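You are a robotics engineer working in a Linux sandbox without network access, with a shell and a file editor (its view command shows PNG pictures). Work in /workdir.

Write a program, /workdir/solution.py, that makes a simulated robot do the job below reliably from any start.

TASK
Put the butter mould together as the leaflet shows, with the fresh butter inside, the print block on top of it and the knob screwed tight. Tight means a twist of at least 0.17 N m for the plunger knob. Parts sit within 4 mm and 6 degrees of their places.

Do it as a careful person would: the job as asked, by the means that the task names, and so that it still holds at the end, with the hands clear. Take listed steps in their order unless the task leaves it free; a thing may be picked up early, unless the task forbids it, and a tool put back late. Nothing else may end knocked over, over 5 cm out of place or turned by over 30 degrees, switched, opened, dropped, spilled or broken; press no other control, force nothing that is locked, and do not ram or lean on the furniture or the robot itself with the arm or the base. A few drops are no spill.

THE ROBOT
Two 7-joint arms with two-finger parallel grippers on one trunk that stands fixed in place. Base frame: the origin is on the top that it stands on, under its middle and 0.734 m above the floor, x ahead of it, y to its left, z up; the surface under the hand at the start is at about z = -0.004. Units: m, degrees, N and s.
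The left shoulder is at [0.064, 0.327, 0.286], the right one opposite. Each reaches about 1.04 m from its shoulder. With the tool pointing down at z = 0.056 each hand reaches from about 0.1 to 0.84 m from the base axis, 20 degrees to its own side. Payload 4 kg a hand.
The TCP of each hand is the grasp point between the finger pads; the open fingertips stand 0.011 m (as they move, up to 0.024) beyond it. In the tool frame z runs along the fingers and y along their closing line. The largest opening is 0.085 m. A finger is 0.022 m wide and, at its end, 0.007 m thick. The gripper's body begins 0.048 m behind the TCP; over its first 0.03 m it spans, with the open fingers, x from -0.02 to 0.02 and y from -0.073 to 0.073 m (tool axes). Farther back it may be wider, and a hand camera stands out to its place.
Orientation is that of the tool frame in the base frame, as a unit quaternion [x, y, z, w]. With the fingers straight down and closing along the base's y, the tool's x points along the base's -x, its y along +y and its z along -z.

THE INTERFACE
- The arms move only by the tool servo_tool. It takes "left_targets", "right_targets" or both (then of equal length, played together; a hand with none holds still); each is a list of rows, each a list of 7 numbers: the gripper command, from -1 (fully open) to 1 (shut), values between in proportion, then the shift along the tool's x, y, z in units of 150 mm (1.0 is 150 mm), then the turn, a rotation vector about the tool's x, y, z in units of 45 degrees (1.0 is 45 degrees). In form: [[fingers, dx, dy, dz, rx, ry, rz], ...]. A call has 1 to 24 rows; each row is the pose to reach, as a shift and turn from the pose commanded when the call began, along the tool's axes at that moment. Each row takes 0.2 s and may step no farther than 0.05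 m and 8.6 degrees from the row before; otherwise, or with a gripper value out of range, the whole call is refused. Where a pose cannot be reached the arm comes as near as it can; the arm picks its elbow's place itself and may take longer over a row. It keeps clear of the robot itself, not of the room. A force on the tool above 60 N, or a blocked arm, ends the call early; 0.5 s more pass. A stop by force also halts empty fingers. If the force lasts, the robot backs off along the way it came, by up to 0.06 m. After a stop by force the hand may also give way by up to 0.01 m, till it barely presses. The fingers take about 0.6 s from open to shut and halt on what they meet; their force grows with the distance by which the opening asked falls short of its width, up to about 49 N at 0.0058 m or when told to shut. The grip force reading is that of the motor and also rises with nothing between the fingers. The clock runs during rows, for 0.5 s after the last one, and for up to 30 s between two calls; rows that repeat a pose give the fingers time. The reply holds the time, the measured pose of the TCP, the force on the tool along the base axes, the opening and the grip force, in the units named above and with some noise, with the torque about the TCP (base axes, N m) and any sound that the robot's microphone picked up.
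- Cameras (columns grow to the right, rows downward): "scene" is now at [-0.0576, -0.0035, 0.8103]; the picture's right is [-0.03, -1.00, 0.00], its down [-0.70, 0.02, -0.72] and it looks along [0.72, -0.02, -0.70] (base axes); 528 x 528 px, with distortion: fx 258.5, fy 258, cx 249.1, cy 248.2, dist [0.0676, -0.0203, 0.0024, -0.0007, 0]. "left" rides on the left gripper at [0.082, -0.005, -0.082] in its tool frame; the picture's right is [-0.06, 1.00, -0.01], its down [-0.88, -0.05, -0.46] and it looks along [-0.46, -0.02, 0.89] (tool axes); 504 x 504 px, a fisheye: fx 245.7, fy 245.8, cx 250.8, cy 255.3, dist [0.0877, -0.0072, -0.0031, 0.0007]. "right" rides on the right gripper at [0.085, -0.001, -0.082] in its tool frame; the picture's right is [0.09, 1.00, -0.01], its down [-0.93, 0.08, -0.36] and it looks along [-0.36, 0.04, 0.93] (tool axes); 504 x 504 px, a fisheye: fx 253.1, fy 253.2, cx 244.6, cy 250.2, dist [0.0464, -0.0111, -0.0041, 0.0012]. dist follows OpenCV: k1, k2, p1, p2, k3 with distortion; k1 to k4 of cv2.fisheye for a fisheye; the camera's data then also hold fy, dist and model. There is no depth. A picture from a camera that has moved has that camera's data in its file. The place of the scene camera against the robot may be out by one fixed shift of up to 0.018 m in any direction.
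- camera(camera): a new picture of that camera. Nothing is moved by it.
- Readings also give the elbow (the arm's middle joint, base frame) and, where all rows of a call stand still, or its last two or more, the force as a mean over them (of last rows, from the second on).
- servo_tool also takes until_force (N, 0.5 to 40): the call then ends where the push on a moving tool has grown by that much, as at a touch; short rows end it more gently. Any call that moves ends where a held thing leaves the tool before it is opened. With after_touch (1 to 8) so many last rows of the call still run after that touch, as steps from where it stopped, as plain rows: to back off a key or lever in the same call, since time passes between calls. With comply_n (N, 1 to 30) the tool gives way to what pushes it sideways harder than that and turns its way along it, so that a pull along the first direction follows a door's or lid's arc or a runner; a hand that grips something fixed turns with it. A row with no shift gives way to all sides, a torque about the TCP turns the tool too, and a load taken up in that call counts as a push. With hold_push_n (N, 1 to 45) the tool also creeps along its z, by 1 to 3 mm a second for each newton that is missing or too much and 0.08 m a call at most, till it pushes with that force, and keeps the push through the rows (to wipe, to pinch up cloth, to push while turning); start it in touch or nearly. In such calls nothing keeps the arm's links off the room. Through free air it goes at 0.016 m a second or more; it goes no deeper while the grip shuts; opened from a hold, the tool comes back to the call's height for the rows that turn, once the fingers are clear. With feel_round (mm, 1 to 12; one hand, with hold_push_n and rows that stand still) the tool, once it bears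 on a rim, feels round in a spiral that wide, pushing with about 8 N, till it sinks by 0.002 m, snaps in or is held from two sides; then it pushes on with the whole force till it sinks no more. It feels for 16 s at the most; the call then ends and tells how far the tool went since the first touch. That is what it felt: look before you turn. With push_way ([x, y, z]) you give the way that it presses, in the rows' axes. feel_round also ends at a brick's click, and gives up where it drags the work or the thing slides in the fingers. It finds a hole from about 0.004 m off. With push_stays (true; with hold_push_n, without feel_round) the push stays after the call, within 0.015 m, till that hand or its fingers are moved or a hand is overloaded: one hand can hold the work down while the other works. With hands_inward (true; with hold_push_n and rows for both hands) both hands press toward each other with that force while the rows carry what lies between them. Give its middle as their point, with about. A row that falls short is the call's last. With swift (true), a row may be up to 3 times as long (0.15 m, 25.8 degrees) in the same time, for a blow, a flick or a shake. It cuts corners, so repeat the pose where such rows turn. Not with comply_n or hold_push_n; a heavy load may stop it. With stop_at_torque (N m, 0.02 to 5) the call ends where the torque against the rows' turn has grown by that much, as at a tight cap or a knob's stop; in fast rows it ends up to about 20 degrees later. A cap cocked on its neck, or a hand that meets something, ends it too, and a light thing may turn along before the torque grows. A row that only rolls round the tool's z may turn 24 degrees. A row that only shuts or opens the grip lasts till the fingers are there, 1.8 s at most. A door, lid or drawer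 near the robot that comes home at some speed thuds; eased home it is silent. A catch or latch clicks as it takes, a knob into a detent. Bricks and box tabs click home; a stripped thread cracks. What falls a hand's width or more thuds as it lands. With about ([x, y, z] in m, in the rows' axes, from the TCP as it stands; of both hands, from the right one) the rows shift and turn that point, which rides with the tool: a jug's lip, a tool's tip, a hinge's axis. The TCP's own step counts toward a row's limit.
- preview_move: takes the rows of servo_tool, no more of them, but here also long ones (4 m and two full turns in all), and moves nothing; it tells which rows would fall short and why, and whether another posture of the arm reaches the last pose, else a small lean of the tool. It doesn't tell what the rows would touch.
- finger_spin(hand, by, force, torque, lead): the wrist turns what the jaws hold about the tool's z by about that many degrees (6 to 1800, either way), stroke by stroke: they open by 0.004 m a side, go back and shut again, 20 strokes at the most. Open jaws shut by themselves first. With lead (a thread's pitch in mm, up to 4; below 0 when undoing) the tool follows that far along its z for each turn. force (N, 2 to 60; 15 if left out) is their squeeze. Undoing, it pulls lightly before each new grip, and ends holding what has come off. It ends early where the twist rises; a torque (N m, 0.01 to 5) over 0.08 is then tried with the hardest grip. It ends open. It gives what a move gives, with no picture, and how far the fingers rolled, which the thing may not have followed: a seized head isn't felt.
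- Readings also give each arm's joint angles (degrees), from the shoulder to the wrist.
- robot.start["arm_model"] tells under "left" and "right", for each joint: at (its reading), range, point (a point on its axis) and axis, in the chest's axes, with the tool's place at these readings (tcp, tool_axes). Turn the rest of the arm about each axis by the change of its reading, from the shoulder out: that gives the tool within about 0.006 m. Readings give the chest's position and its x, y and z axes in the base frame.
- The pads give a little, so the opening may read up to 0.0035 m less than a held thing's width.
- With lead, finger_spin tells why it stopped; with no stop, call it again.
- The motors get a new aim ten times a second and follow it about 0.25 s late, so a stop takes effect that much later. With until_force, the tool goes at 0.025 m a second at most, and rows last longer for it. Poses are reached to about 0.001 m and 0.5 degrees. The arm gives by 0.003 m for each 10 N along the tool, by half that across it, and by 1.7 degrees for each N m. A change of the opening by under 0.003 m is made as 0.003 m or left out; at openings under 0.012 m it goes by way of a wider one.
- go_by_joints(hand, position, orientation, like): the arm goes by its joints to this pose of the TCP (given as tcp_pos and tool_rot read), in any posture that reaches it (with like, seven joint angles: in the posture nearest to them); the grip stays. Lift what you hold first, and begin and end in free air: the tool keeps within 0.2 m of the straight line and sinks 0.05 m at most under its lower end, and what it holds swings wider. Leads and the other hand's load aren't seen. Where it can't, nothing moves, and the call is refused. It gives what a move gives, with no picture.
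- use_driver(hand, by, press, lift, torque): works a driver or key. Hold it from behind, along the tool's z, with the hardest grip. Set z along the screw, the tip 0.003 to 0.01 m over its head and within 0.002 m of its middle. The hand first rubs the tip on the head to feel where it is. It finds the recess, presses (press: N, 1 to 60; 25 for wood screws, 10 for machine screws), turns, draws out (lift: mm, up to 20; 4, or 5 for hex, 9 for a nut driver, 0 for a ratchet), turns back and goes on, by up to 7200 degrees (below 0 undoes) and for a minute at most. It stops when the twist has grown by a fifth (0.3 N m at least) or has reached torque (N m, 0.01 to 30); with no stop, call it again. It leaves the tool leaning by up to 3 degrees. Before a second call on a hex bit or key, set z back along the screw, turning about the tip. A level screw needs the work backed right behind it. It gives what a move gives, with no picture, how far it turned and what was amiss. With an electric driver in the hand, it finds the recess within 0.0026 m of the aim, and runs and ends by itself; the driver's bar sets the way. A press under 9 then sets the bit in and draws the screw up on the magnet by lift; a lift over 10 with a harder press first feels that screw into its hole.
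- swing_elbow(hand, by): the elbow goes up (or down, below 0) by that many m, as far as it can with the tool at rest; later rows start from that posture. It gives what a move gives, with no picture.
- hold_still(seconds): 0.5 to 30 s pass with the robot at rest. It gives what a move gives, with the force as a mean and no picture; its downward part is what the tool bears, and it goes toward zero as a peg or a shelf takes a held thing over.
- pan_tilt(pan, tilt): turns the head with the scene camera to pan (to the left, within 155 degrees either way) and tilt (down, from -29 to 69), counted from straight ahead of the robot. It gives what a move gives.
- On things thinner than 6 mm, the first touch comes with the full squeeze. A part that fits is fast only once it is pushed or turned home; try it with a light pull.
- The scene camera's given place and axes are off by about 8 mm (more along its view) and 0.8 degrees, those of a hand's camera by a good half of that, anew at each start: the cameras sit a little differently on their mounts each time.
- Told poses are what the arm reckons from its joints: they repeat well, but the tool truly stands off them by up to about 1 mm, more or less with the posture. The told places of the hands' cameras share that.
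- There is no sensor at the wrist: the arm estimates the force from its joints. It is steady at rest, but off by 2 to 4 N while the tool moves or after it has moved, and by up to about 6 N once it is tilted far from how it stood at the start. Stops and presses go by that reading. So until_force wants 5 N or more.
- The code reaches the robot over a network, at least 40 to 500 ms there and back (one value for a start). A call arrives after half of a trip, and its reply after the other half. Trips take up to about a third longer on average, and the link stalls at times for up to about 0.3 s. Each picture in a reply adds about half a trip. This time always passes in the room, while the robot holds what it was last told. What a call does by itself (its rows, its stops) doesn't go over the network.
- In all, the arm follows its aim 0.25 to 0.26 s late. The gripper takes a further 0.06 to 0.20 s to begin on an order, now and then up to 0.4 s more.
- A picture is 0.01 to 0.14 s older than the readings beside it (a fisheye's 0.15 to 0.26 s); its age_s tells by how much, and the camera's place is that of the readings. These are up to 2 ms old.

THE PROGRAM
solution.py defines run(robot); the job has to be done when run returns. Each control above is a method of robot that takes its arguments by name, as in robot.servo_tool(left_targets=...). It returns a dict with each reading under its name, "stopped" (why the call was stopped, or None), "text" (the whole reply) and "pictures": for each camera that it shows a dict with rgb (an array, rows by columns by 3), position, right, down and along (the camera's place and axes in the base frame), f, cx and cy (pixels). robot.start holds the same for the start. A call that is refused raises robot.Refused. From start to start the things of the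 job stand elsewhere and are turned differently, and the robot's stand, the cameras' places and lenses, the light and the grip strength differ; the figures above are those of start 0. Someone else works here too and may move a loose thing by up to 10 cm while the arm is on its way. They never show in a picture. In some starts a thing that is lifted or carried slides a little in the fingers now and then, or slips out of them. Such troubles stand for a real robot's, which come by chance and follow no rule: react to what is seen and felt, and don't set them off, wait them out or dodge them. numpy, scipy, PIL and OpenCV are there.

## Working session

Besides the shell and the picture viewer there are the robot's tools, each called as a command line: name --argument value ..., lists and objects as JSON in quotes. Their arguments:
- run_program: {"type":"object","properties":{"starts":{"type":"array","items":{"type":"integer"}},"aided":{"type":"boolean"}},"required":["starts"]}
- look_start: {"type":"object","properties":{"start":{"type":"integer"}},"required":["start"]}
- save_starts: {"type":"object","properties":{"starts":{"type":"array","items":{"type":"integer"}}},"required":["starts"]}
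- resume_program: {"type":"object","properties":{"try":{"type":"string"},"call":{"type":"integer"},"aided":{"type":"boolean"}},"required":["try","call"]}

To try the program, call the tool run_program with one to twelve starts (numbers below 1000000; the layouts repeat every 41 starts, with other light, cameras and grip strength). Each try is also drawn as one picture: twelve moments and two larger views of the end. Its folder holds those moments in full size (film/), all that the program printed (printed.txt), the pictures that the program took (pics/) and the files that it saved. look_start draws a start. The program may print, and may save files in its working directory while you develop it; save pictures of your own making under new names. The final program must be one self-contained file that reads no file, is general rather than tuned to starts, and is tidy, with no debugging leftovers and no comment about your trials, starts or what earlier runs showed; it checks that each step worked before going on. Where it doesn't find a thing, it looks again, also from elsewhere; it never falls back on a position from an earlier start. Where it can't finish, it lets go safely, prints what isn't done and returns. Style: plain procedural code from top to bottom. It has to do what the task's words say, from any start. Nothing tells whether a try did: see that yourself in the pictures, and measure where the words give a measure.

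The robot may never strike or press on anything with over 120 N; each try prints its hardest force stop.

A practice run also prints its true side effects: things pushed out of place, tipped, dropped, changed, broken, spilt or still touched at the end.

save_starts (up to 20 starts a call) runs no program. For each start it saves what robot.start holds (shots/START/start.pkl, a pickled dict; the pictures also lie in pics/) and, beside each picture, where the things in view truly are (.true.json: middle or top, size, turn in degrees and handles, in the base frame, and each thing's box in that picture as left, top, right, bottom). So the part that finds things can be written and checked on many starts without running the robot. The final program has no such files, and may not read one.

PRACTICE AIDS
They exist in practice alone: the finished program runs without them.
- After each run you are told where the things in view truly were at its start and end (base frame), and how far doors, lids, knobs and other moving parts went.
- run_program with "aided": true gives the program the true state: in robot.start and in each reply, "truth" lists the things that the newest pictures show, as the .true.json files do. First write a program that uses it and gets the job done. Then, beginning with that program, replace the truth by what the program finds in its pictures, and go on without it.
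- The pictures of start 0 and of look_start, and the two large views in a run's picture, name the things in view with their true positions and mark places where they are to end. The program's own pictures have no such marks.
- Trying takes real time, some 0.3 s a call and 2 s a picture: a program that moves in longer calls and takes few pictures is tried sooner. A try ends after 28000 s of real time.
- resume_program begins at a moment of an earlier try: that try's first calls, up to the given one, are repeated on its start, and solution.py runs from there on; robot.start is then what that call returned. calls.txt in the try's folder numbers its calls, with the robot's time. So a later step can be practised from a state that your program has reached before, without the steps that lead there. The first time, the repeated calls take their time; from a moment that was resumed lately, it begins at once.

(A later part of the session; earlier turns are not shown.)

```bash
cd /workdir && cat src/b_vision.py
```

```text
# ---------------------------------------------------------------- pictures

# Ranges of brightness, redness and yellowness against the black board, as logarithms.
PALE_WOOD = (-0.2, 1.5), (0.0, 0.32), (0.16, 0.6)
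TINTS = {
    "board": ((-0.6, 0.2), (-0.25, 0.12), (-0.3, 0.12)),
    "leaflet": ((0.3, 2.0), (-0.2, 0.2), (-0.2, 0.2)),
    "base": ((-1.0, 1.0), (0.15, 0.55), (0.2, 0.9)),
    "side": PALE_WOOD, "end": PALE_WOOD, "print block": PALE_WOOD,
    "yoke": ((-1.2, 0.6), (0.28, 0.9), (0.1, 0.85)),
    "butter": ((0.1, 1.5), (-0.05, 0.18), (0.24, 1.4)),
    "knob": ((-0.5, 1.3), (-1.3, -0.16), (0.05, 0.6)),
}


def make_view(name, picture, hands):
    """A picture with its lens, its told pose and the hands (pose, opening) that may be in the way."""
    told = shift(*picture["position"])
    axes = np.column_stack([picture["right"], picture["down"], picture["along"]])
    told[:3, :3] = Rotation.from_matrix(axes).as_matrix()
    return SimpleNamespace(name=name, lens=picture, told=told, slip=np.eye(4), hands=hands, black=None,
                           image=np.asarray(picture["rgb"], np.float32))


def camera_pose(view):
    return view.told @ job.mount[view.name] @ view.slip


def project(view, points):
    x, y, z = np.moveaxis(moved(inv(camera_pose(view)), points), -1, 0)
    lens, k = view.lens, view.lens["dist"]
    if lens["model"] == "fisheye":
        radius = np.hypot(x, y) + 1e-12
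        angle = np.minimum(np.arctan2(radius, z), 1.6)
        a2 = angle * angle
        stretch = angle * (1 + a2 * (k[0] + a2 * (k[1] + a2 * (k[2] + a2 * k[3])))) / radius
        u, v = x * stretch, y * stretch
    else:
        z = np.maximum(z, np.hypot(x, y) / 1.7 + 1e-9)
        x, y = x / z, y / z
        r2 = x * x + y * y
        stretch = 1 + r2 * (k[0] + r2 * (k[1] + r2 * k[4]))
        u = x * stretch + 2 * k[2] * x * y + k[3] * (r2 + 2 * x * x)
        v = y * stretch + 2 * k[3] * x * y + k[2] * (r2 + 2 * y * y)
    return np.stack([lens["f"] * u + lens["cx"], lens["fy"] * v + lens["cy"]], -1)


def in_picture(view, pixels):
    half = np.array(view.image.shape[1::-1]) / 2
    x, y = np.abs(pixels[..., 0] - half[0]), np.abs(pixels[..., 1] - half[1])
    rim = 1.1 * half[0] if view.lens["model"] == "fisheye" else np.inf
    return (x < half[0] - 6) & (y < half[1] - 6) & (np.hypot(x, y) < rim)


def sample(image, pixels, method=cv2.INTER_LINEAR):
    if not len(pixels):
        return np.zeros(pixels.shape[:-1] + image.shape[2:])
    grid = pixels.reshape(len(pixels), -1, 2).astype(np.float32)
    values = cv2.remap(image, grid, None, method, borderMode=cv2.BORDER_REPLICATE)
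    return values.reshape(pixels.shape[:-1] + image.shape[2:])


def in_sight(view, points, parts=()):
    """Which points are in the picture and hidden neither by a hand nor by one of the parts."""
    eye = camera_pose(view)[:3, 3]
    seen = in_picture(view, project(view, points))
    screens = [(pose, hand_boxes(opening) + (-0.002, 0.002)) for pose, opening in view.hands]
    for pose, boxes in screens + [(part.pose, solid(part.kind)) for part in parts]:
        seen[seen] = ~hidden(points[seen], eye, pose, boxes)
    return seen


def others(part):
    """All parts whose place is known, but for this one."""
    return [other for other in job.parts if other is not part and other.pose is not None]


def level_grid(centre, half, cell):
    """Points (row, column, xyz) on the x-y plane of the pose centre."""
    x, y = np.meshgrid(*(np.arange(-round(h / cell), round(h / cell) + 1) * cell for h in half))
    return moved(centre, np.dstack([x, y, 0 * x]))


def black_level(view):
    """The board's colour in this view; before the board is found, that of the dark grey pixels."""
    if view.black is not None:
        return view.black
    if job.board.pose is not None:
        points = level_grid(job.board.pose, (0.38, 0.14), 0.02).reshape(-1, 3)
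        points = points[in_sight(view, points, others(None))]
        if len(points) > 20:
            view.black = np.median(sample(view.image, project(view, points)), axis=0)
            return view.black
    pixels = view.image[::4, ::4].reshape(-1, 3)
    dark = (pixels.max(1) < 120) & (pixels.min(1) > 35) & (np.ptp(pixels, axis=1) < 22)
    return np.percentile(np.vstack([pixels[dark], (70, 70, 70)]), 60, axis=0)


def likeness(view, kind, colours):
    """From 0 to 1: how well these colours suit that kind of part. An overexposed channel may truly be brighter."""
    red, green, blue = np.moveaxis(np.log((colours + 10) / (black_level(view) + 10)), -1, 0)
    more_red, more_green, _ = np.moveaxis(np.clip((colours - 238) / 50, 0, 0.25), -1, 0)
    measures = (green, 0, 0.2), (red - green, more_red, 0.08), (green - blue, more_green, 0.08)
    result = 1.0
    for (value, more, slack), (low, high) in zip(measures, TINTS[kind]):
        result = result * np.clip(1 + np.minimum(value + more - low, high - value) / slack, 0, 1)
    return result


def squash(part):
    """Factors on a part's length, thickness and height: held butter is as narrow as the jaws."""
    if part.kind != "butter" or not job.held or job.held.part is not part:
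        return np.ones(3)
    line = np.abs(inv(part.pose) @ tool(job.held.hand))[:3, 1]
    return 1 - line * (1 - opening(job.held.hand) / job.held.width)


def visible_edges(view, part):
    if part.kind in SHARP:
        strokes = moved(part.pose, scaled(part.kind, sharp_edges(part.kind)))
    else:
        eye = camera_pose(view)[:3, 3]
        clouds = [moved(part.pose, scaled(part.kind, cloud) * squash(part)) for cloud in ROUND[part.kind]]
        strokes = np.vstack([outline(cloud, eye) for cloud in clouds])
    ends = project(view, strokes)
    strokes = strokes[norm(ends[:, 1] - ends[:, 0], axis=1) > 0.7]
    return strokes[in_sight(view, strokes.mean(1), [part] + others(part))]


def find_edges(view, kind, strokes, reach):
    """Searches across each stroke for an edge that has the part's colour where its faces are.

    Gives the strokes' normals in the picture, the way to the edges, their contrast and their colour's likeness.
    Ways count in pixels, but from close up in steps of about 0.8 mm.
    """
    pixels = project(view, strokes)
    ray = camera_pose(view)[:3, 3] - strokes.mean((0, 1))
    zoom = max(1, 0.2 / norm(ray))
    along = pixels[:, 1] - pixels[:, 0]
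    normal = zoom * along[:, ::-1] * (-1, 1) / norm(along, axis=1)[:, None]
    steps = np.arange(-reach - 1.5, reach + 1.51, 0.5)
    line = pixels[:, :1] + along[:, None] * np.linspace(-0.2, 1.2, 5)[:, None]
    profile = sample(view.image, line[:, :, None] + normal[:, None, None] * steps[:, None], cv2.INTER_CUBIC).mean(1)
    slope = norm(profile[:, 3:-1] - profile[:, 1:-3], axis=2) / (profile.mean((1, 2))[:, None] + 40)
    before, here, after = slope[:, :-2], slope[:, 1:-1], slope[:, 2:]
    peaks = here * (here >= before) * (here >= after)
    colour = likeness(view, kind, np.maximum(profile, 0))
    if lean(ray / norm(ray)) > 45:  # seen from low down, a top may glare as white as paper
        colour = np.maximum(colour, 0.8 * likeness(view, "leaflet", np.maximum(profile, 0)))
    ahead = ((pixels[:, 2:] - project(view, strokes[:, :2].mean(1))[:, None]) * normal[:, None]).sum(2) > 0
    faces = np.where(ahead[..., None], colour[:, None, 6:], colour[:, None, :-6])
    merit = peaks * (faces.min(1) + 0.1) * np.exp(-(steps[3:-3] / reach) ** 2)
    best = np.arange(len(strokes)), merit.argmax(1)
    between = 0.25 * (before - after)[best] / np.minimum((before - 2 * here + after)[best], -1e-9)
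    miss = steps[3:-3][best[1]] + np.clip(between, -0.25, 0.25)
    return normal / zoom ** 2, miss, peaks[best], faces.mean(1)[best]


# ---------------------------------------------------------------- fitting shapes to pictures

def spread(millimetres, degrees, axes=np.eye(4)):
    """The weight of a belief that a pose is right to within so much along and about the given axes."""
    sigma = np.r_[np.ones(3) * millimetres / 1000, np.radians(np.ones(3) * degrees)]
    frame = np.kron(np.eye(2), axes[:3, :3])
    return frame @ np.diag(sigma ** -2) @ frame.T


def edge_equations(view, part, reach):
    """How the edges' misses change with the part's pose, the camera's pose and the scale; the misses; weights."""
    strokes = visible_edges(view, part)
    if len(strokes) < 3:
        return None
    normal, miss, contrast, colour = find_edges(view, part.kind, strokes, reach)
    points, camera = strokes.mean(1), camera_pose(view)
    nudged = project(view, points[:, None] + 1e-5 * np.eye(3)) - project(view, points)[:, None]
    pull = (nudged * normal[:, None]).sum(2) / 1e-5
    by_part = np.hstack([pull, np.cross(points - middle(part), pull)])
    by_camera = -np.hstack([pull @ camera[:3, :3], np.cross(points - camera[:3, 3], pull) @ camera[:3, :3]])
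    by_scale = (pull * (points - part.pose[:3, 3])).sum(1)[:, None]
    weight = np.clip(contrast / 0.25 - 0.15, 0, 1) ** 2 * (4 * colour ** 2 + 0.2)
    return np.hstack([by_part, by_camera, by_camera, by_scale]), miss, weight


def fit(views, parts, beliefs, reaches=(5, 4, 3, 2, 2), calibrate=False):
    """Moves the parts until their edges lie on those in the views.

    Each view may slip a little against its told pose. With calibrate, the cameras' mounts
    and the common scale of the parts are fitted as well.
    """
    loose = 1 if calibrate else 1e-4
    blocks = [*beliefs, *(spread(12, 0.8) if view.name == "scene" else spread(0.6, 0.1) for view in views),
              *(spread(4 * loose, 0.5 * loose) for _ in job.mount)]
    prior = np.zeros((6 * len(blocks) + 1,) * 2)
    slots = np.arange(6 * len(blocks)).reshape(-1, 6)
    for slot, block in zip(slots, blocks):
        prior[np.ix_(slot, slot)] = block
    prior[-1, -1] = (0.04 * loose) ** -2
    view_slots = slots[len(parts):len(parts) + len(views)]
    mount_slots = dict(zip(job.mount, slots[-len(job.mount):]))
    gone = np.zeros(len(prior))
    for view, slot in zip(views, view_slots):
        gone[slot] = *view.slip[:3, 3], *rotation_vector(view.slip)
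    for reach in reaches:
        equations = []
        for (view, view_slot), (part, part_slot) in product(zip(views, view_slots), zip(parts, slots)):
            found = edge_equations(view, part, reach)
            if found:
                equations.append((np.r_[part_slot, view_slot, mount_slots[view.name], len(prior) - 1], *found))
        step = np.zeros(len(prior))
        for softness in (reach / 2, reach / 4, reach / 5):
            matrix, wanted = prior.copy(), -prior @ gone
            for slot, slopes, miss, weight in equations:
                weight = weight / (1 + ((miss - slopes @ step[slot]) / softness) ** 2)
                matrix[np.ix_(slot, slot)] += slopes.T @ (slopes * weight[:, None])
                wanted[slot] += slopes.T @ (miss * weight)
            step = np.linalg.solve(matrix, wanted)
        gone += step
        for part, slot in zip(parts, slots):
            part.pose = about(middle(part), twist(step[slot])) @ part.pose
        for view, slot in zip(views, view_slots):
            view.slip = view.slip @ twist(step[slot])
        if calibrate:
            job.mount = {name: job.mount[name] @ twist(step[slot]) for name, slot in mount_slots.items()}
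            job.scale *= 1 + step[-1]


def copies(views):
    """Views to try a guess on, so that a wrong guess leaves the originals as they are."""
    return [SimpleNamespace(**vars(view)) for view in views]


def match(views, part):
    """The share of a part's visible edges that the views bear out. None if it is out of sight."""
    hits = []
    for view in views:
        strokes = visible_edges(view, part)
        if len(strokes):
            _, miss, contrast, colour = find_edges(view, part.kind, strokes, 2)
            hits.extend(colour * np.clip(contrast / 0.06 - 0.5, 0, 1) * np.exp(-(miss / 0.9) ** 4))
    return np.mean(hits) if len(hits) >= 12 else None


def grain(image):
    """Edge strength (0 to 1) and direction (the doubled angle of the gradient) at each pixel, as two channels."""
    gx, gy = cv2.Sobel(image, -1, 1, 0) / 8, cv2.Sobel(image, -1, 0, 1) / 8
    xx, xy, yy, light = (cv2.transform(term, np.ones((1, 3))) for term in (gx * gx, gx * gy, gy * gy, image))
    level = xx + yy + (0.03 * light + 3) ** 2
    return np.dstack([(xx - yy) / level, 2 * xy / level])


def best_pose(views, part, poses):
    """Of many poses near the part's own, the one whose edges agree best with the views."""
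    motions = np.array(poses) @ inv(part.pose)
    scores = np.zeros(len(poses))
    for view in views:
        strokes = visible_edges(view, part)[:, :2]
        if len(strokes):
            points = np.einsum("pij,sej->psei", motions[:, :3, :3], strokes) + motions[:, None, None, :3, 3]
            ends = project(view, points)
            along, pixels = ends[:, :, 1] - ends[:, :, 0], ends.mean(2)
            angle = 2 * np.arctan2(along[..., 1], along[..., 0])
            blur = 1.5 * max(1, 0.2 / norm(camera_pose(view)[:3, 3] - strokes.mean((0, 1))))
            edges = sample(cv2.GaussianBlur(grain(view.image), (0, 0), blur), pixels) * blur
            agree = -edges[..., 0] * np.cos(angle) - edges[..., 1] * np.sin(angle)
            scores += (agree * in_picture(view, pixels)).sum(1)
    return poses[scores.argmax()]
```

```bash
cd /workdir && cat src/c_find.py
```

```text
# ---------------------------------------------------------------- finding things

FLIPS = [np.eye(4), turn(Z, 180), turn(X, 180), turn(Y, 180)]
RESTS = [np.eye(4), turn(X, 90), turn(Y, 90)]


def plan_view(views, kind, centre, half, cell):
    """What the views show on a level plane, averaged: edges (two channels) and likeness to that kind."""
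    points = level_grid(centre, half, cell)
    coarse = cv2.resize(points, None, fx=0.25, fy=0.25)
    total, count = 0.0, 0.2
    for view in views:
        seen = in_sight(view, coarse.reshape(-1, 3), others(None)).reshape(coarse.shape[:2]).astype(np.float32)
        seen = cv2.resize(seen, points.shape[1::-1]) > 0.99
        image = sample(view.image, project(view, points))
        total = total + np.dstack([grain(image), likeness(view, kind, image)]) * seen[..., None]
        count = count + seen[..., None]
    return (total / count).astype(np.float32)


def find_rectangles(views, kind, sides, centre, half, cell, most):
    """The likeliest poses of a rectangle of that kind's colour on the plane of centre, best first."""
    plan = plan_view(views, kind, centre, half, cell)
    length, width = np.asarray(sides) / cell
    long_run, short_run = (int(side * 0.45) * 2 + 1 for side in (length, width))
    found = []
    for yaw in np.arange(0, 180, np.clip(130 / max(length, width), 1.5, 6)):
        c, s = np.cos(np.radians(yaw)), np.sin(np.radians(yaw))
        spin, old_middle = np.array([[c, s], [-s, c]]), (np.array(plan.shape[1::-1]) - 1) / 2
        new_middle = np.ceil(np.abs(spin) @ old_middle).astype(int) + 4
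        turned = cv2.warpAffine(plan, np.c_[spin, new_middle - spin @ old_middle], tuple(2 * new_middle + 1))
        across = cv2.GaussianBlur(turned[..., 0] * float(c * c - s * s) + turned[..., 1] * float(2 * c * s), (3, 3), 0.6)
        flanks, tips = cv2.blur(-across, (long_run, 1)), cv2.blur(across, (1, short_run))
        edges = np.array([np.roll(flanks, way * round(width / 2), 0) for way in (-1, 1)]
                         + [np.roll(tips, way * round(length / 2), 1) for way in (-1, 1)])
        score = cv2.blur(turned[..., 2], (long_run, short_run)) ** 2 * (edges.mean(0) + edges.min(0) + 0.1)
        for _ in range(most):
            _, top, _, spot = cv2.minMaxLoc(score)
            found.append((top, centre @ turn(Z, yaw) @ shift(*(spot - new_middle) * cell)))
            cv2.circle(score, spot, round(0.025 / cell), -1, -1)
    poses = []
    for top, pose in sorted(found, key=lambda entry: -entry[0]):
        if top > 0.015 and all(norm(pose[:3, 3] - kept[:3, 3]) > 0.015 for kept in poses):
            poses.append(pose)
    return poses[:most]


def flipped(part, flip):
    return part.pose @ about(size(part.kind)[2] / 2 * Z, flip)


def try_pose(views, kind, pose, belief):
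    """Fits a guess; gives how well it matches then, and the fitted part."""
    views, guess = copies(views), new_part(kind, pose)
    fit(views, [guess], [belief], (6, 4, 3, 2))
    return match(views, guess) or 0.0, guess


def overlaps(guess):
    """Whether a guess stands where another part is known to be."""
    centres = moved(guess.pose, solid(guess.kind).mean(2))
    return any((gap_to_boxes(moved(inv(part.pose), centres), solid(part.kind)) < 0).mean() > 0.3
               for part in others(None))


def face_grooves(views, side):
    """Turns a side's pose end for end if the views show its grooves on the other face."""
    def evidence(pose):
        guess, total = new_part("side", pose), 0.0
        for view in views:
            strokes = visible_edges(view, guess)
            local = moved(inv(pose), strokes.mean(1)) / scaled("side", 1)
            upright = np.abs((strokes[:, 1] - strokes[:, 0]) @ pose[:3, 2]) > 1e-4
            strokes = strokes[(np.abs(np.abs(local[:, 0]) - 55) < 5.1) & (upright | (np.abs(local[:, 1]) < 5))]
            if len(strokes):
                total += np.clip(find_edges(view, "side", strokes, 1.5)[2] - 0.04, 0, 0.25).sum()
        return total

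    poses, side.pose = [side.pose, flipped(side, FLIPS[1])], None
    side.pose = max(poses, key=evidence)


def candidates(views, kind, centre, half, rest):
    """Guesses (match, part) for a part that rests that way up on the plane of centre."""
    extent = np.abs(rest[:3, :3]) @ size(kind)
    lying = rest is not RESTS[0]
    ways = FLIPS[:1]
    if kind == "side" or lying and kind in ("yoke", "print block"):
        ways = FLIPS[:2]
    elif lying and kind == "knob":
        ways = [turn(Z, yaw) for yaw in range(0, 360, 45)]
    guesses = []
    for top in find_rectangles(views, kind, extent[:2], centre @ shift(z=extent[2] - 0.001), half, 0.002, 4):
        near = sorted(views, key=lambda view: norm(view.told[:2, 3] - top[:2, 3]))[:8]
        for way in ways:
            pose = top @ shift(z=0.001 - extent[2] / 2) @ way @ rest @ shift(z=-size(kind)[2] / 2)
            guesses.append(try_pose(near, kind, pose, spread(4, 4)))
    return [(score, guess) for score, guess in guesses if not overlaps(guess)]


def find_board(views):
    """Places the board roughly, its x toward the left hand and its y toward the robot."""
    poses = find_rectangles(views, "board", size("board")[:2], shift(0.45, 0, 0.007), (0.65, 0.7), 0.008, 1)
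    job.board.pose = poses[0] if poses else None


def find_leaflet(views):
    """Places the leaflet, which leans back from the board's near edge."""
    def standing(along, away, yaw):
        return job.board.pose @ shift(along, size("board")[1] / 2 + away, -0.008) @ turn(Z, yaw) @ turn(X, -29)

    job.leaflet.pose = standing(0, 0.05, 0)
    ranges = np.arange(-0.14, 0.141, 0.007), np.arange(0.015, 0.11, 0.005), np.arange(-16, 17, 2)
    job.leaflet.pose = best_pose(views, job.leaflet, [standing(*place) for place in product(*ranges)])
    fit(copies(views), [job.leaflet], [spread((5, 5, 1), 1)])
```

```bash
cd /workdir && cat src/d_motion.py src/e_survey.py
```

```text
# ---------------------------------------------------------------- the arms

SHOULDER = {"left": np.array([0.06, 0.329, 0.2858]), "right": np.array([0.06, -0.329, 0.2858])}
JOINT_SIGNS = {"left": (-1, 1, 1, 1, 1, 1, 1), "right": (1, 1, -1, 1, -1, 1, -1)}
JOINT_LIMITS = (165, 120, 165, 141, 165, 113, 166)
UPPER_ARM, FOREARM, WRIST = 0.4208, 0.3143, 0.3095
WIDE_OPEN = 0.085
CARRY_HEIGHT, HIGH = 0.19, 0.38
PARKED = {"left": shift(0.42, 0.48, HIGH) @ turn(Z, 203) @ turn(Y, 180),
          "right": shift(0.42, -0.44, HIGH) @ turn(Z, 163) @ turn(Y, 180)}
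EDGE_POINTS = np.array([way for way in product(np.linspace(0, 1, 9), repeat=3) if sum(0 < s < 1 for s in way) < 2])


def joint_angles(hand, pose, roll):
    """The elbow-up joint angles for a pose, with the upper arm rolled by so many degrees. None if out of range."""
    wrist = moved(pose, -WRIST * Z) - SHOULDER[hand]
    cosine = (wrist @ wrist - UPPER_ARM ** 2 - FOREARM ** 2) / (2 * UPPER_ARM * FOREARM)
    if abs(cosine) > 0.93:
        return None
    bend, roll, radius = np.arccos(cosine), np.radians(roll), norm(wrist[:2])
    ahead, aside = FOREARM * np.sin(bend) * np.array([np.cos(roll), np.sin(roll)])
    if abs(aside) > 0.9 * radius:
        return None
    swing = np.arctan2(wrist[1], wrist[0]) - np.arcsin(aside / radius)
    pitch = np.arctan2(np.sqrt(radius ** 2 - aside ** 2), wrist[2]) - np.arctan2(ahead, UPPER_ARM + FOREARM * cosine)
    forearm = Rotation.from_euler("ZYZ", [swing, pitch, roll]) * Rotation.from_euler("y", bend)
    rest = forearm.as_matrix().T @ pose[:3, :3] * (-1, -1, 1)
    angles = np.degrees([swing, pitch, roll, bend, np.arctan2(rest[1, 2], rest[0, 2]),
                         np.arccos(np.clip(rest[2, 2], -1, 1)), np.arctan2(rest[2, 1], -rest[2, 0])])
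    return angles * JOINT_SIGNS[hand] if (np.abs(angles) < JOINT_LIMITS).all() else None


def posture(hand, *poses):
    """Joint angles for the first pose from which the arm reaches the others too. None if there are none."""
    for roll in (0, 18, -18, 36, -36):
        found = [joint_angles(hand, pose, roll) for pose in poses]
        if all(angles is not None for angles in found) and np.ptp(found, axis=0).max() < 90:
            return found[0]
    return None


def within_reach(hand, pose):
    """The pose itself, or else the nearest one that the arm can take."""
    outward = (moved(pose, -WRIST * Z) - SHOULDER[hand]) * (1, 1, 0)
    to_ease = outward * (0.45 / norm(outward) - 1)
    for share, yaw in product(np.linspace(0, 1, 21), (0, 15, -15)):
        near = shift(*share * to_ease) @ about(pose[:3, 3], turn(Z, yaw)) @ pose
        if posture(hand, near) is not None:
            return near
    raise RuntimeError(f"the {hand} hand can't get near {np.round(pose[:3, 3], 2)}")


def at_height(pose, z):
    return shift(z=z - pose[2, 3]) @ pose


def above(hand, pose, z=CARRY_HEIGHT):
    """The pose at the carrying height, drawn toward the shoulder if the arm would be stretched too far."""
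    raised = at_height(pose, z)
    wrist = moved(raised, -WRIST * Z) - SHOULDER[hand]
    farthest = np.sqrt(0.715 ** 2 - wrist[2] ** 2)
    return shift(*wrist[:2] * min(0, farthest / norm(wrist[:2]) - 1)) @ raised


def backed(pose, distance):
    """The tool's pose drawn upward along the faces of its pads."""
    way = Z - pose[2, 1] * pose[:3, 1]
    return shift(*distance * way / norm(way)) @ pose


def gap_between(pose, boxes, other_pose, other_boxes):
    """The least gap between two sets of boxes, judged by points along their edges."""
    def gap(pose, boxes, solids):
        points = boxes[:, None, :, 0] + EDGE_POINTS * np.ptp(boxes, axis=2)[:, None]
        return gap_to_boxes(moved(pose, points.reshape(-1, 3)), solids).min()

    relative = inv(other_pose) @ pose
    return min(gap(relative, boxes, other_boxes), gap(inv(relative), other_boxes, boxes))


def is_clear(pose, boxes, obstacles, margin):
    nearest_first = sorted(obstacles, key=lambda part: norm((part.pose - pose)[:, 3]))
    return all(gap_between(pose, boxes, part.pose, solid(part.kind)) > margin for part in nearest_first)


def tool(hand):
    pose = shift(*job.reply[f"{hand}_tcp_pos"])
    pose[:3, :3] = Rotation.from_quat(job.reply[f"{hand}_tool_rot"]).as_matrix()
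    return pose


def opening(hand):
    return job.reply[f"{hand}_gripper_width"]


def call(control, **arguments):
    """Works a control of the robot; a held part goes with its hand. True unless the call was stopped."""
    held = job.held
    in_hand = inv(tool(held.hand)) @ held.part.pose if held else None
    try:
        job.reply = getattr(job.robot, control)(**arguments)
    except job.robot.Refused as refusal:
        job.aimed = {hand: tool(hand) for hand in HANDS}
        raise RuntimeError(f"{control} was refused: {refusal}") from refusal
    for hand in HANDS:
        if job.reply["stopped"] or control == "finger_spin" or norm((tool(hand) - job.aimed[hand])[:, 3]) > 0.006:
            job.aimed[hand] = tool(hand)
    if held:
        held.part.pose = tool(held.hand) @ in_hand
        if ("left the tool" in str(job.reply["stopped"]) or opening(held.hand) < held.width - 0.006
                or job.reply[f"{held.hand}_finger_force"] < 0.8):
            job.held, job.doubted = None, [held.part]
            raise RuntimeError(f"the {held.part.kind} slipped out of the fingers")
    return not job.reply["stopped"]


def follow(hand, poses, **options):
    """Moves a hand through poses, one a row. True unless something stopped it."""
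    ways, job.aimed[hand] = [inv(job.aimed[hand]) @ pose for pose in poses], poses[-1]
    fingers = np.clip(1 - 2 * job.asked[hand] / WIDE_OPEN, -1, 1)
    rows = [np.r_[fingers, way[:3, 3] / 0.15, np.degrees(rotation_vector(way)) / 45].tolist() for way in ways]
    return call("servo_tool", **{f"{hand}_targets": rows}, **options)


def move(hand, goal, step=0.03, **options):
    """Moves a hand straight to a pose, at a speed of one step a row."""
    start = job.aimed[hand]
    way = np.r_[(inv(start) @ goal)[:3, 3], rotation_vector(inv(start) @ goal)]
    count = int(np.clip(np.ceil(max(norm(way[:3]) / step, np.degrees(norm(way[3:])) / 5)), 1, 24))
    return follow(hand, [start @ twist(way * row / count) for row in range(1, count + 1)], **options)


def set_fingers(hand, width):
    job.asked[hand] = width
    move(hand, job.aimed[hand])


def rise(hand, z=CARRY_HEIGHT):
    if tool(hand)[2, 3] < z - 0.002:
        move(hand, above(hand, job.aimed[hand], z), 0.02)


def travel(hand, goal, *later):
    """Goes to a pose in free air, over the leaflet if that is near the way, ready for the later poses."""
    stops = [(goal, *later)]
    line = np.linspace(tool(hand)[:3, 3], goal[:3, 3], 20)
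    if job.leaflet.pose is None or gap_to_boxes(moved(inv(job.leaflet.pose), line), solid("leaflet")).min() < 0.1:
        stops[:0] = [(within_reach(hand, at_height(pose, HIGH)),) for pose in (tool(hand), goal)
                     if pose[2, 3] < HIGH - 0.03]
    for poses in stops:
        pose, angles = poses[0], posture(hand, *poses)
        if angles is None:
            raise RuntimeError(f"the {hand} hand can't reach {np.round(pose[:3, 3], 2)}")
        job.aimed[hand] = pose
        if not call("go_by_joints", hand=hand, position=pose[:3, 3].tolist(), like=angles.tolist(),
                    orientation=Rotation.from_matrix(pose[:3, :3]).as_quat().tolist()):
            raise RuntimeError(f"the {hand} arm stopped: {job.reply['stopped']}")


def park(hand):
    if norm(tool(hand)[:3, 3] - PARKED[hand][:3, 3]) > 0.01:
        rise(hand)
        travel(hand, PARKED[hand])


def look(*cameras):
    """New views from these cameras, taken with the robot at rest."""
    call("hold_still", seconds=0.5)
    hands = [(tool(hand), opening(hand)) for hand in HANDS]
    return [make_view(camera, job.robot.camera(camera=camera)["pictures"][camera], hands) for camera in cameras]


def viewpoint(centre, x, y, z, yaw, tilt=0):
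    """The tool's pose with its camera at x, y, z from centre, facing toward yaw and tipped up by tilt."""
    return centre @ shift(x, y, z) @ turn(Z, yaw) @ turn(Y, 180 - tilt) @ shift(-0.08, 0, 0.08)


def skeleton(hand, pose):
    """Points along the middle of the forearm and the hand."""
    swing, pitch = np.radians(posture(hand, within_reach(hand, pose)) * JOINT_SIGNS[hand])[:2]
    elbow = SHOULDER[hand] + Rotation.from_euler("ZY", [swing, pitch]).apply(UPPER_ARM * Z)
    wrist = moved(pose, -WRIST * Z)
    return np.vstack([np.linspace(elbow, wrist, 8), np.linspace(wrist, pose[:3, 3], 8)])


def watch(hand, point, route):
    """Brings the idle hand's camera to bear on a point, clear of the poses on the other hand's route."""
    ends = [skeleton(OTHER[hand], pose) for pose in (tool(OTHER[hand]), *route)]
    swept = np.vstack([np.linspace(a, b, 10).reshape(-1, 3) for a, b in zip(ends, ends[1:])])
    for distance, bearing in product((0.34, 0.39, 0.44), (60, 45, 75, 90, 30, 105)):
        centre = shift(*point[:2]) @ turn(Z, bearing * np.sign(SHOULDER[hand][1]))
        pose = viewpoint(centre, distance, 0, 0.28, 180, 32)
        if (posture(hand, pose) is not None and is_clear(pose, hand_boxes(WIDE_OPEN), [job.leaflet], 0.05)
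                and norm(swept[:, None] - skeleton(hand, pose), axis=2).min() > 0.21):
            if norm((tool(hand) - pose)[:, 3]) > 0.02:
                rise(hand)
                travel(hand, pose)
            return
    park(hand)


def look_from(hand, poses):
    """Views from the hand's camera at these poses, visited in the order that turns the wrist least."""
    park(OTHER[hand])
    rise(hand)
    poses = sorted((within_reach(hand, pose) for pose in poses), key=lambda pose: posture(hand, pose)[6])
    first, last = (abs(posture(hand, poses[end])[6] - job.reply[f"{hand}_joint angles"][6]) for end in (0, -1))
    views = []
    for pose in poses if first < last else poses[::-1]:
        travel(hand, pose)
        views += look(hand)
    return views


# ---------------------------------------------------------------- learning where everything is

FOUND = 0.55
RESTING = spread((4, 4, 0.05), (0.05, 0.05, 4))


def missing():
    return [part for part in job.loose if part.pose is None]


def settle(part):
    """A part that nearly stands on the board does stand on it."""
    level = job.base.pose[2, 3]
    if lean(part.pose[:3, 2]) < 3.5 and abs(part.pose[2, 3] - level) < 0.003:
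        part.pose = shift(*moved(part.pose, 0.7 * size(part.kind)[2] * Z)[:2], level) @ turn(Z, heading(part.pose[:, 0]))


def identify(views, centre, half, rests=RESTS[:1]):
    """Seeks the parts whose place is unknown, on the board and then on the table beside it."""
    for rest, drop in product(rests, (0, scaled("board", 12))):
        for kinds in (("side", "end", "print block", "butter"), ("yoke", "knob")):
            guesses = [guess for kind in kinds if kind in [part.kind for part in missing()]
                       for guess in candidates(views, kind, centre @ shift(z=-drop), half, rest)]
            dbg("identify", drop, [(g.kind, round(s, 2), mm(middle(g))) for s, g in guesses if s > 0.35])  #DBG
            for score, guess in sorted(guesses, key=lambda entry: -entry[0]):
                wanted = [part for part in missing() if part.kind == guess.kind]
                if wanted and score > FOUND and not overlaps(guess):
                    wanted[0].pose = guess.pose
                    settle(wanted[0])
                    if guess.kind == "side":
                        face_grooves(views, wanted[0])


def board_views(hand):
    way = 1 if hand == "left" else -1
    return look_from(hand, [viewpoint(job.board.pose, way * x, y, 0.315, yaw)
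                            for x, (y, yaw) in product((0.1, 0.33), ((0.12, -90), (-0.14, 90)))])


def base_views(hand):
    way = 1 if hand == "left" else -1
    places = ((0, 0.02, 0.225, -90, -15), (way * 0.13, 0, 0.21, 90 + way * 90, 20),
              (0, -0.13, 0.21, 90, 20), (-way * 0.06, 0, 0.225, 90 - way * 90, 0))
    return look_from(hand, [viewpoint(job.base.pose, *place) for place in places])


def survey():
    """Finds the board, the base and the parts, and with them the parts' scale and how the cameras sit."""
    hands = [(tool(hand), opening(hand)) for hand in HANDS]
    views = [make_view(name, picture, hands) for name, picture in job.reply["pictures"].items()]
    for hand in HANDS:
        rise(hand, HIGH)
    for hand in HANDS:
        park(hand)
    for pan, tilt in ((0, 58), (25, 50), (-25, 50)):
        call("pan_tilt", pan=pan, tilt=tilt)
        views += look(*job.mount)
        find_board(views)
        if job.board.pose is not None:
            break
    else:
        raise RuntimeError("the work board is not to be seen")
    find_leaflet(views)
    dbg("board", mm(job.board.pose[:3, 3]), heading(job.board.pose[:, 0]), "leaflet", mm(job.leaflet.pose[:3, 3]), heading(job.leaflet.pose[:, 0]))  #DBG

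    views = board_views("right") + board_views("left")
    tops = find_rectangles(views, "base", size("base")[:2], job.board.pose @ shift(z=0.03), (0.3, 0.22), 0.004, 1)
    if not tops:
        raise RuntimeError("the mould's base is not to be seen")
    job.base.pose = tops[0] @ shift(z=-0.03) @ FLIPS[int(tops[0][:, 0] @ job.board.pose[:, 0] < 0)]
    find_leaflet(views)
    close = base_views("left") + base_views("right")
    fit(views + close, [job.base], [spread(10, (0.3, 0.3, 3))], (12, 12, 8, 6, 4, 3), calibrate=True)
    dbg("base", mm(job.base.pose[:3, 3]), heading(job.base.pose[:, 0]), match(views + close, job.base), job.scale)  #DBG
    if match(views + close, job.base) < FOUND:
        raise RuntimeError("the mould's base doesn't look as it should")

    job.board.pose = at_height(job.board.pose, job.base.pose[2, 3])
    ranges = np.arange(-0.05, 0.051, 0.004), np.arange(-0.04, 0.041, 0.004), np.arange(-4, 4.1, 0.5)
    job.board.pose = best_pose(views, job.board, [job.board.pose @ shift(x, y) @ turn(Z, yaw)
                                                  for x, y, yaw in product(*ranges)])
    fit(copies(views), [job.board], [spread((4, 4, 0.001), (0.001, 0.001, 1))])
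    find_leaflet(views)
    dbg("board", mm(job.board.pose[:3, 3]), heading(job.board.pose[:, 0]), "leaflet", mm(job.leaflet.pose[:3, 3]), heading(job.leaflet.pose[:, 0]))  #DBG
    identify(views, job.board.pose, (0.5, 0.27))
    found = [part for part in [job.base, *job.loose] if part.pose is not None]
    fit(views + close, found, [spread(3, 3)] * len(found), (4, 3, 2, 2), calibrate=True)
    for part in found:
        settle(part)
    dbg("survey scale", job.scale, [(p.kind, mm(middle(p)), round(heading(p.pose[:, 0]), 1), round(match(views, p), 2)) for p in found])  #DBG


def track(views, part, belief, least, guesses=()):
    """Measures a part anew near where it was. False, and nothing changed, if it matches by less than least."""
    before = part.pose
    starts = [(0.06, before, (2, 2, 2)), (0, before, (10, 8, 6, 4, 3, 2))]
    if guesses:
        starts.append((0, best_pose(views, part, guesses), (3, 2, 2, 2)))
    results = []
    for trust, start, reaches in starts:
        part.pose, tried = start, copies(views)
        fit(tried, [part], [belief], reaches)
        score = match(tried, part) or 0.0
        results.append((score + trust, score, part.pose))
    _, score, pose = max(results, key=lambda result: result[0])
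    dbg("track", part.kind, " | ".join("%s%.2f %s" % ("*" if r[2] is pose else "", r[1], delta(before, r[2]) if r[2] is pose else "") for r in results))  #DBG
    part.pose = pose if score >= least else before
    return score >= least


def views_around(hand, centre, yaws):
    outward = heading(centre[:3, 3] - SHOULDER[hand])
    return look_from(hand, [viewpoint(centre @ turn(Z, outward + yaw), -0.12, 0, 0.29, 0) for yaw in yaws])


def seek(part):
    """Finds a part whose place is in doubt: first from around that place, then from all over the board."""
    views = []
    if part.pose is not None:
        centre = at_height(shift(*middle(part)), job.board.pose[2, 3])
        hand = min(HANDS, key=lambda hand: norm(tool(hand)[:2, 3] - centre[:2, 3]))
        views = views_around(hand, centre, (45, 135, 225, 315))
        if track(views, part, spread(4, 4), 0.6):
            settle(part)
            return
        part.pose = None
        identify(views, centre, (0.24, 0.24), RESTS)
    if part.pose is None:
        identify(views + board_views("right") + board_views("left"), job.board.pose, (0.58, 0.36), RESTS)
    if part.pose is None:
        raise RuntimeError(f"a {part.kind} is not to be found")
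```

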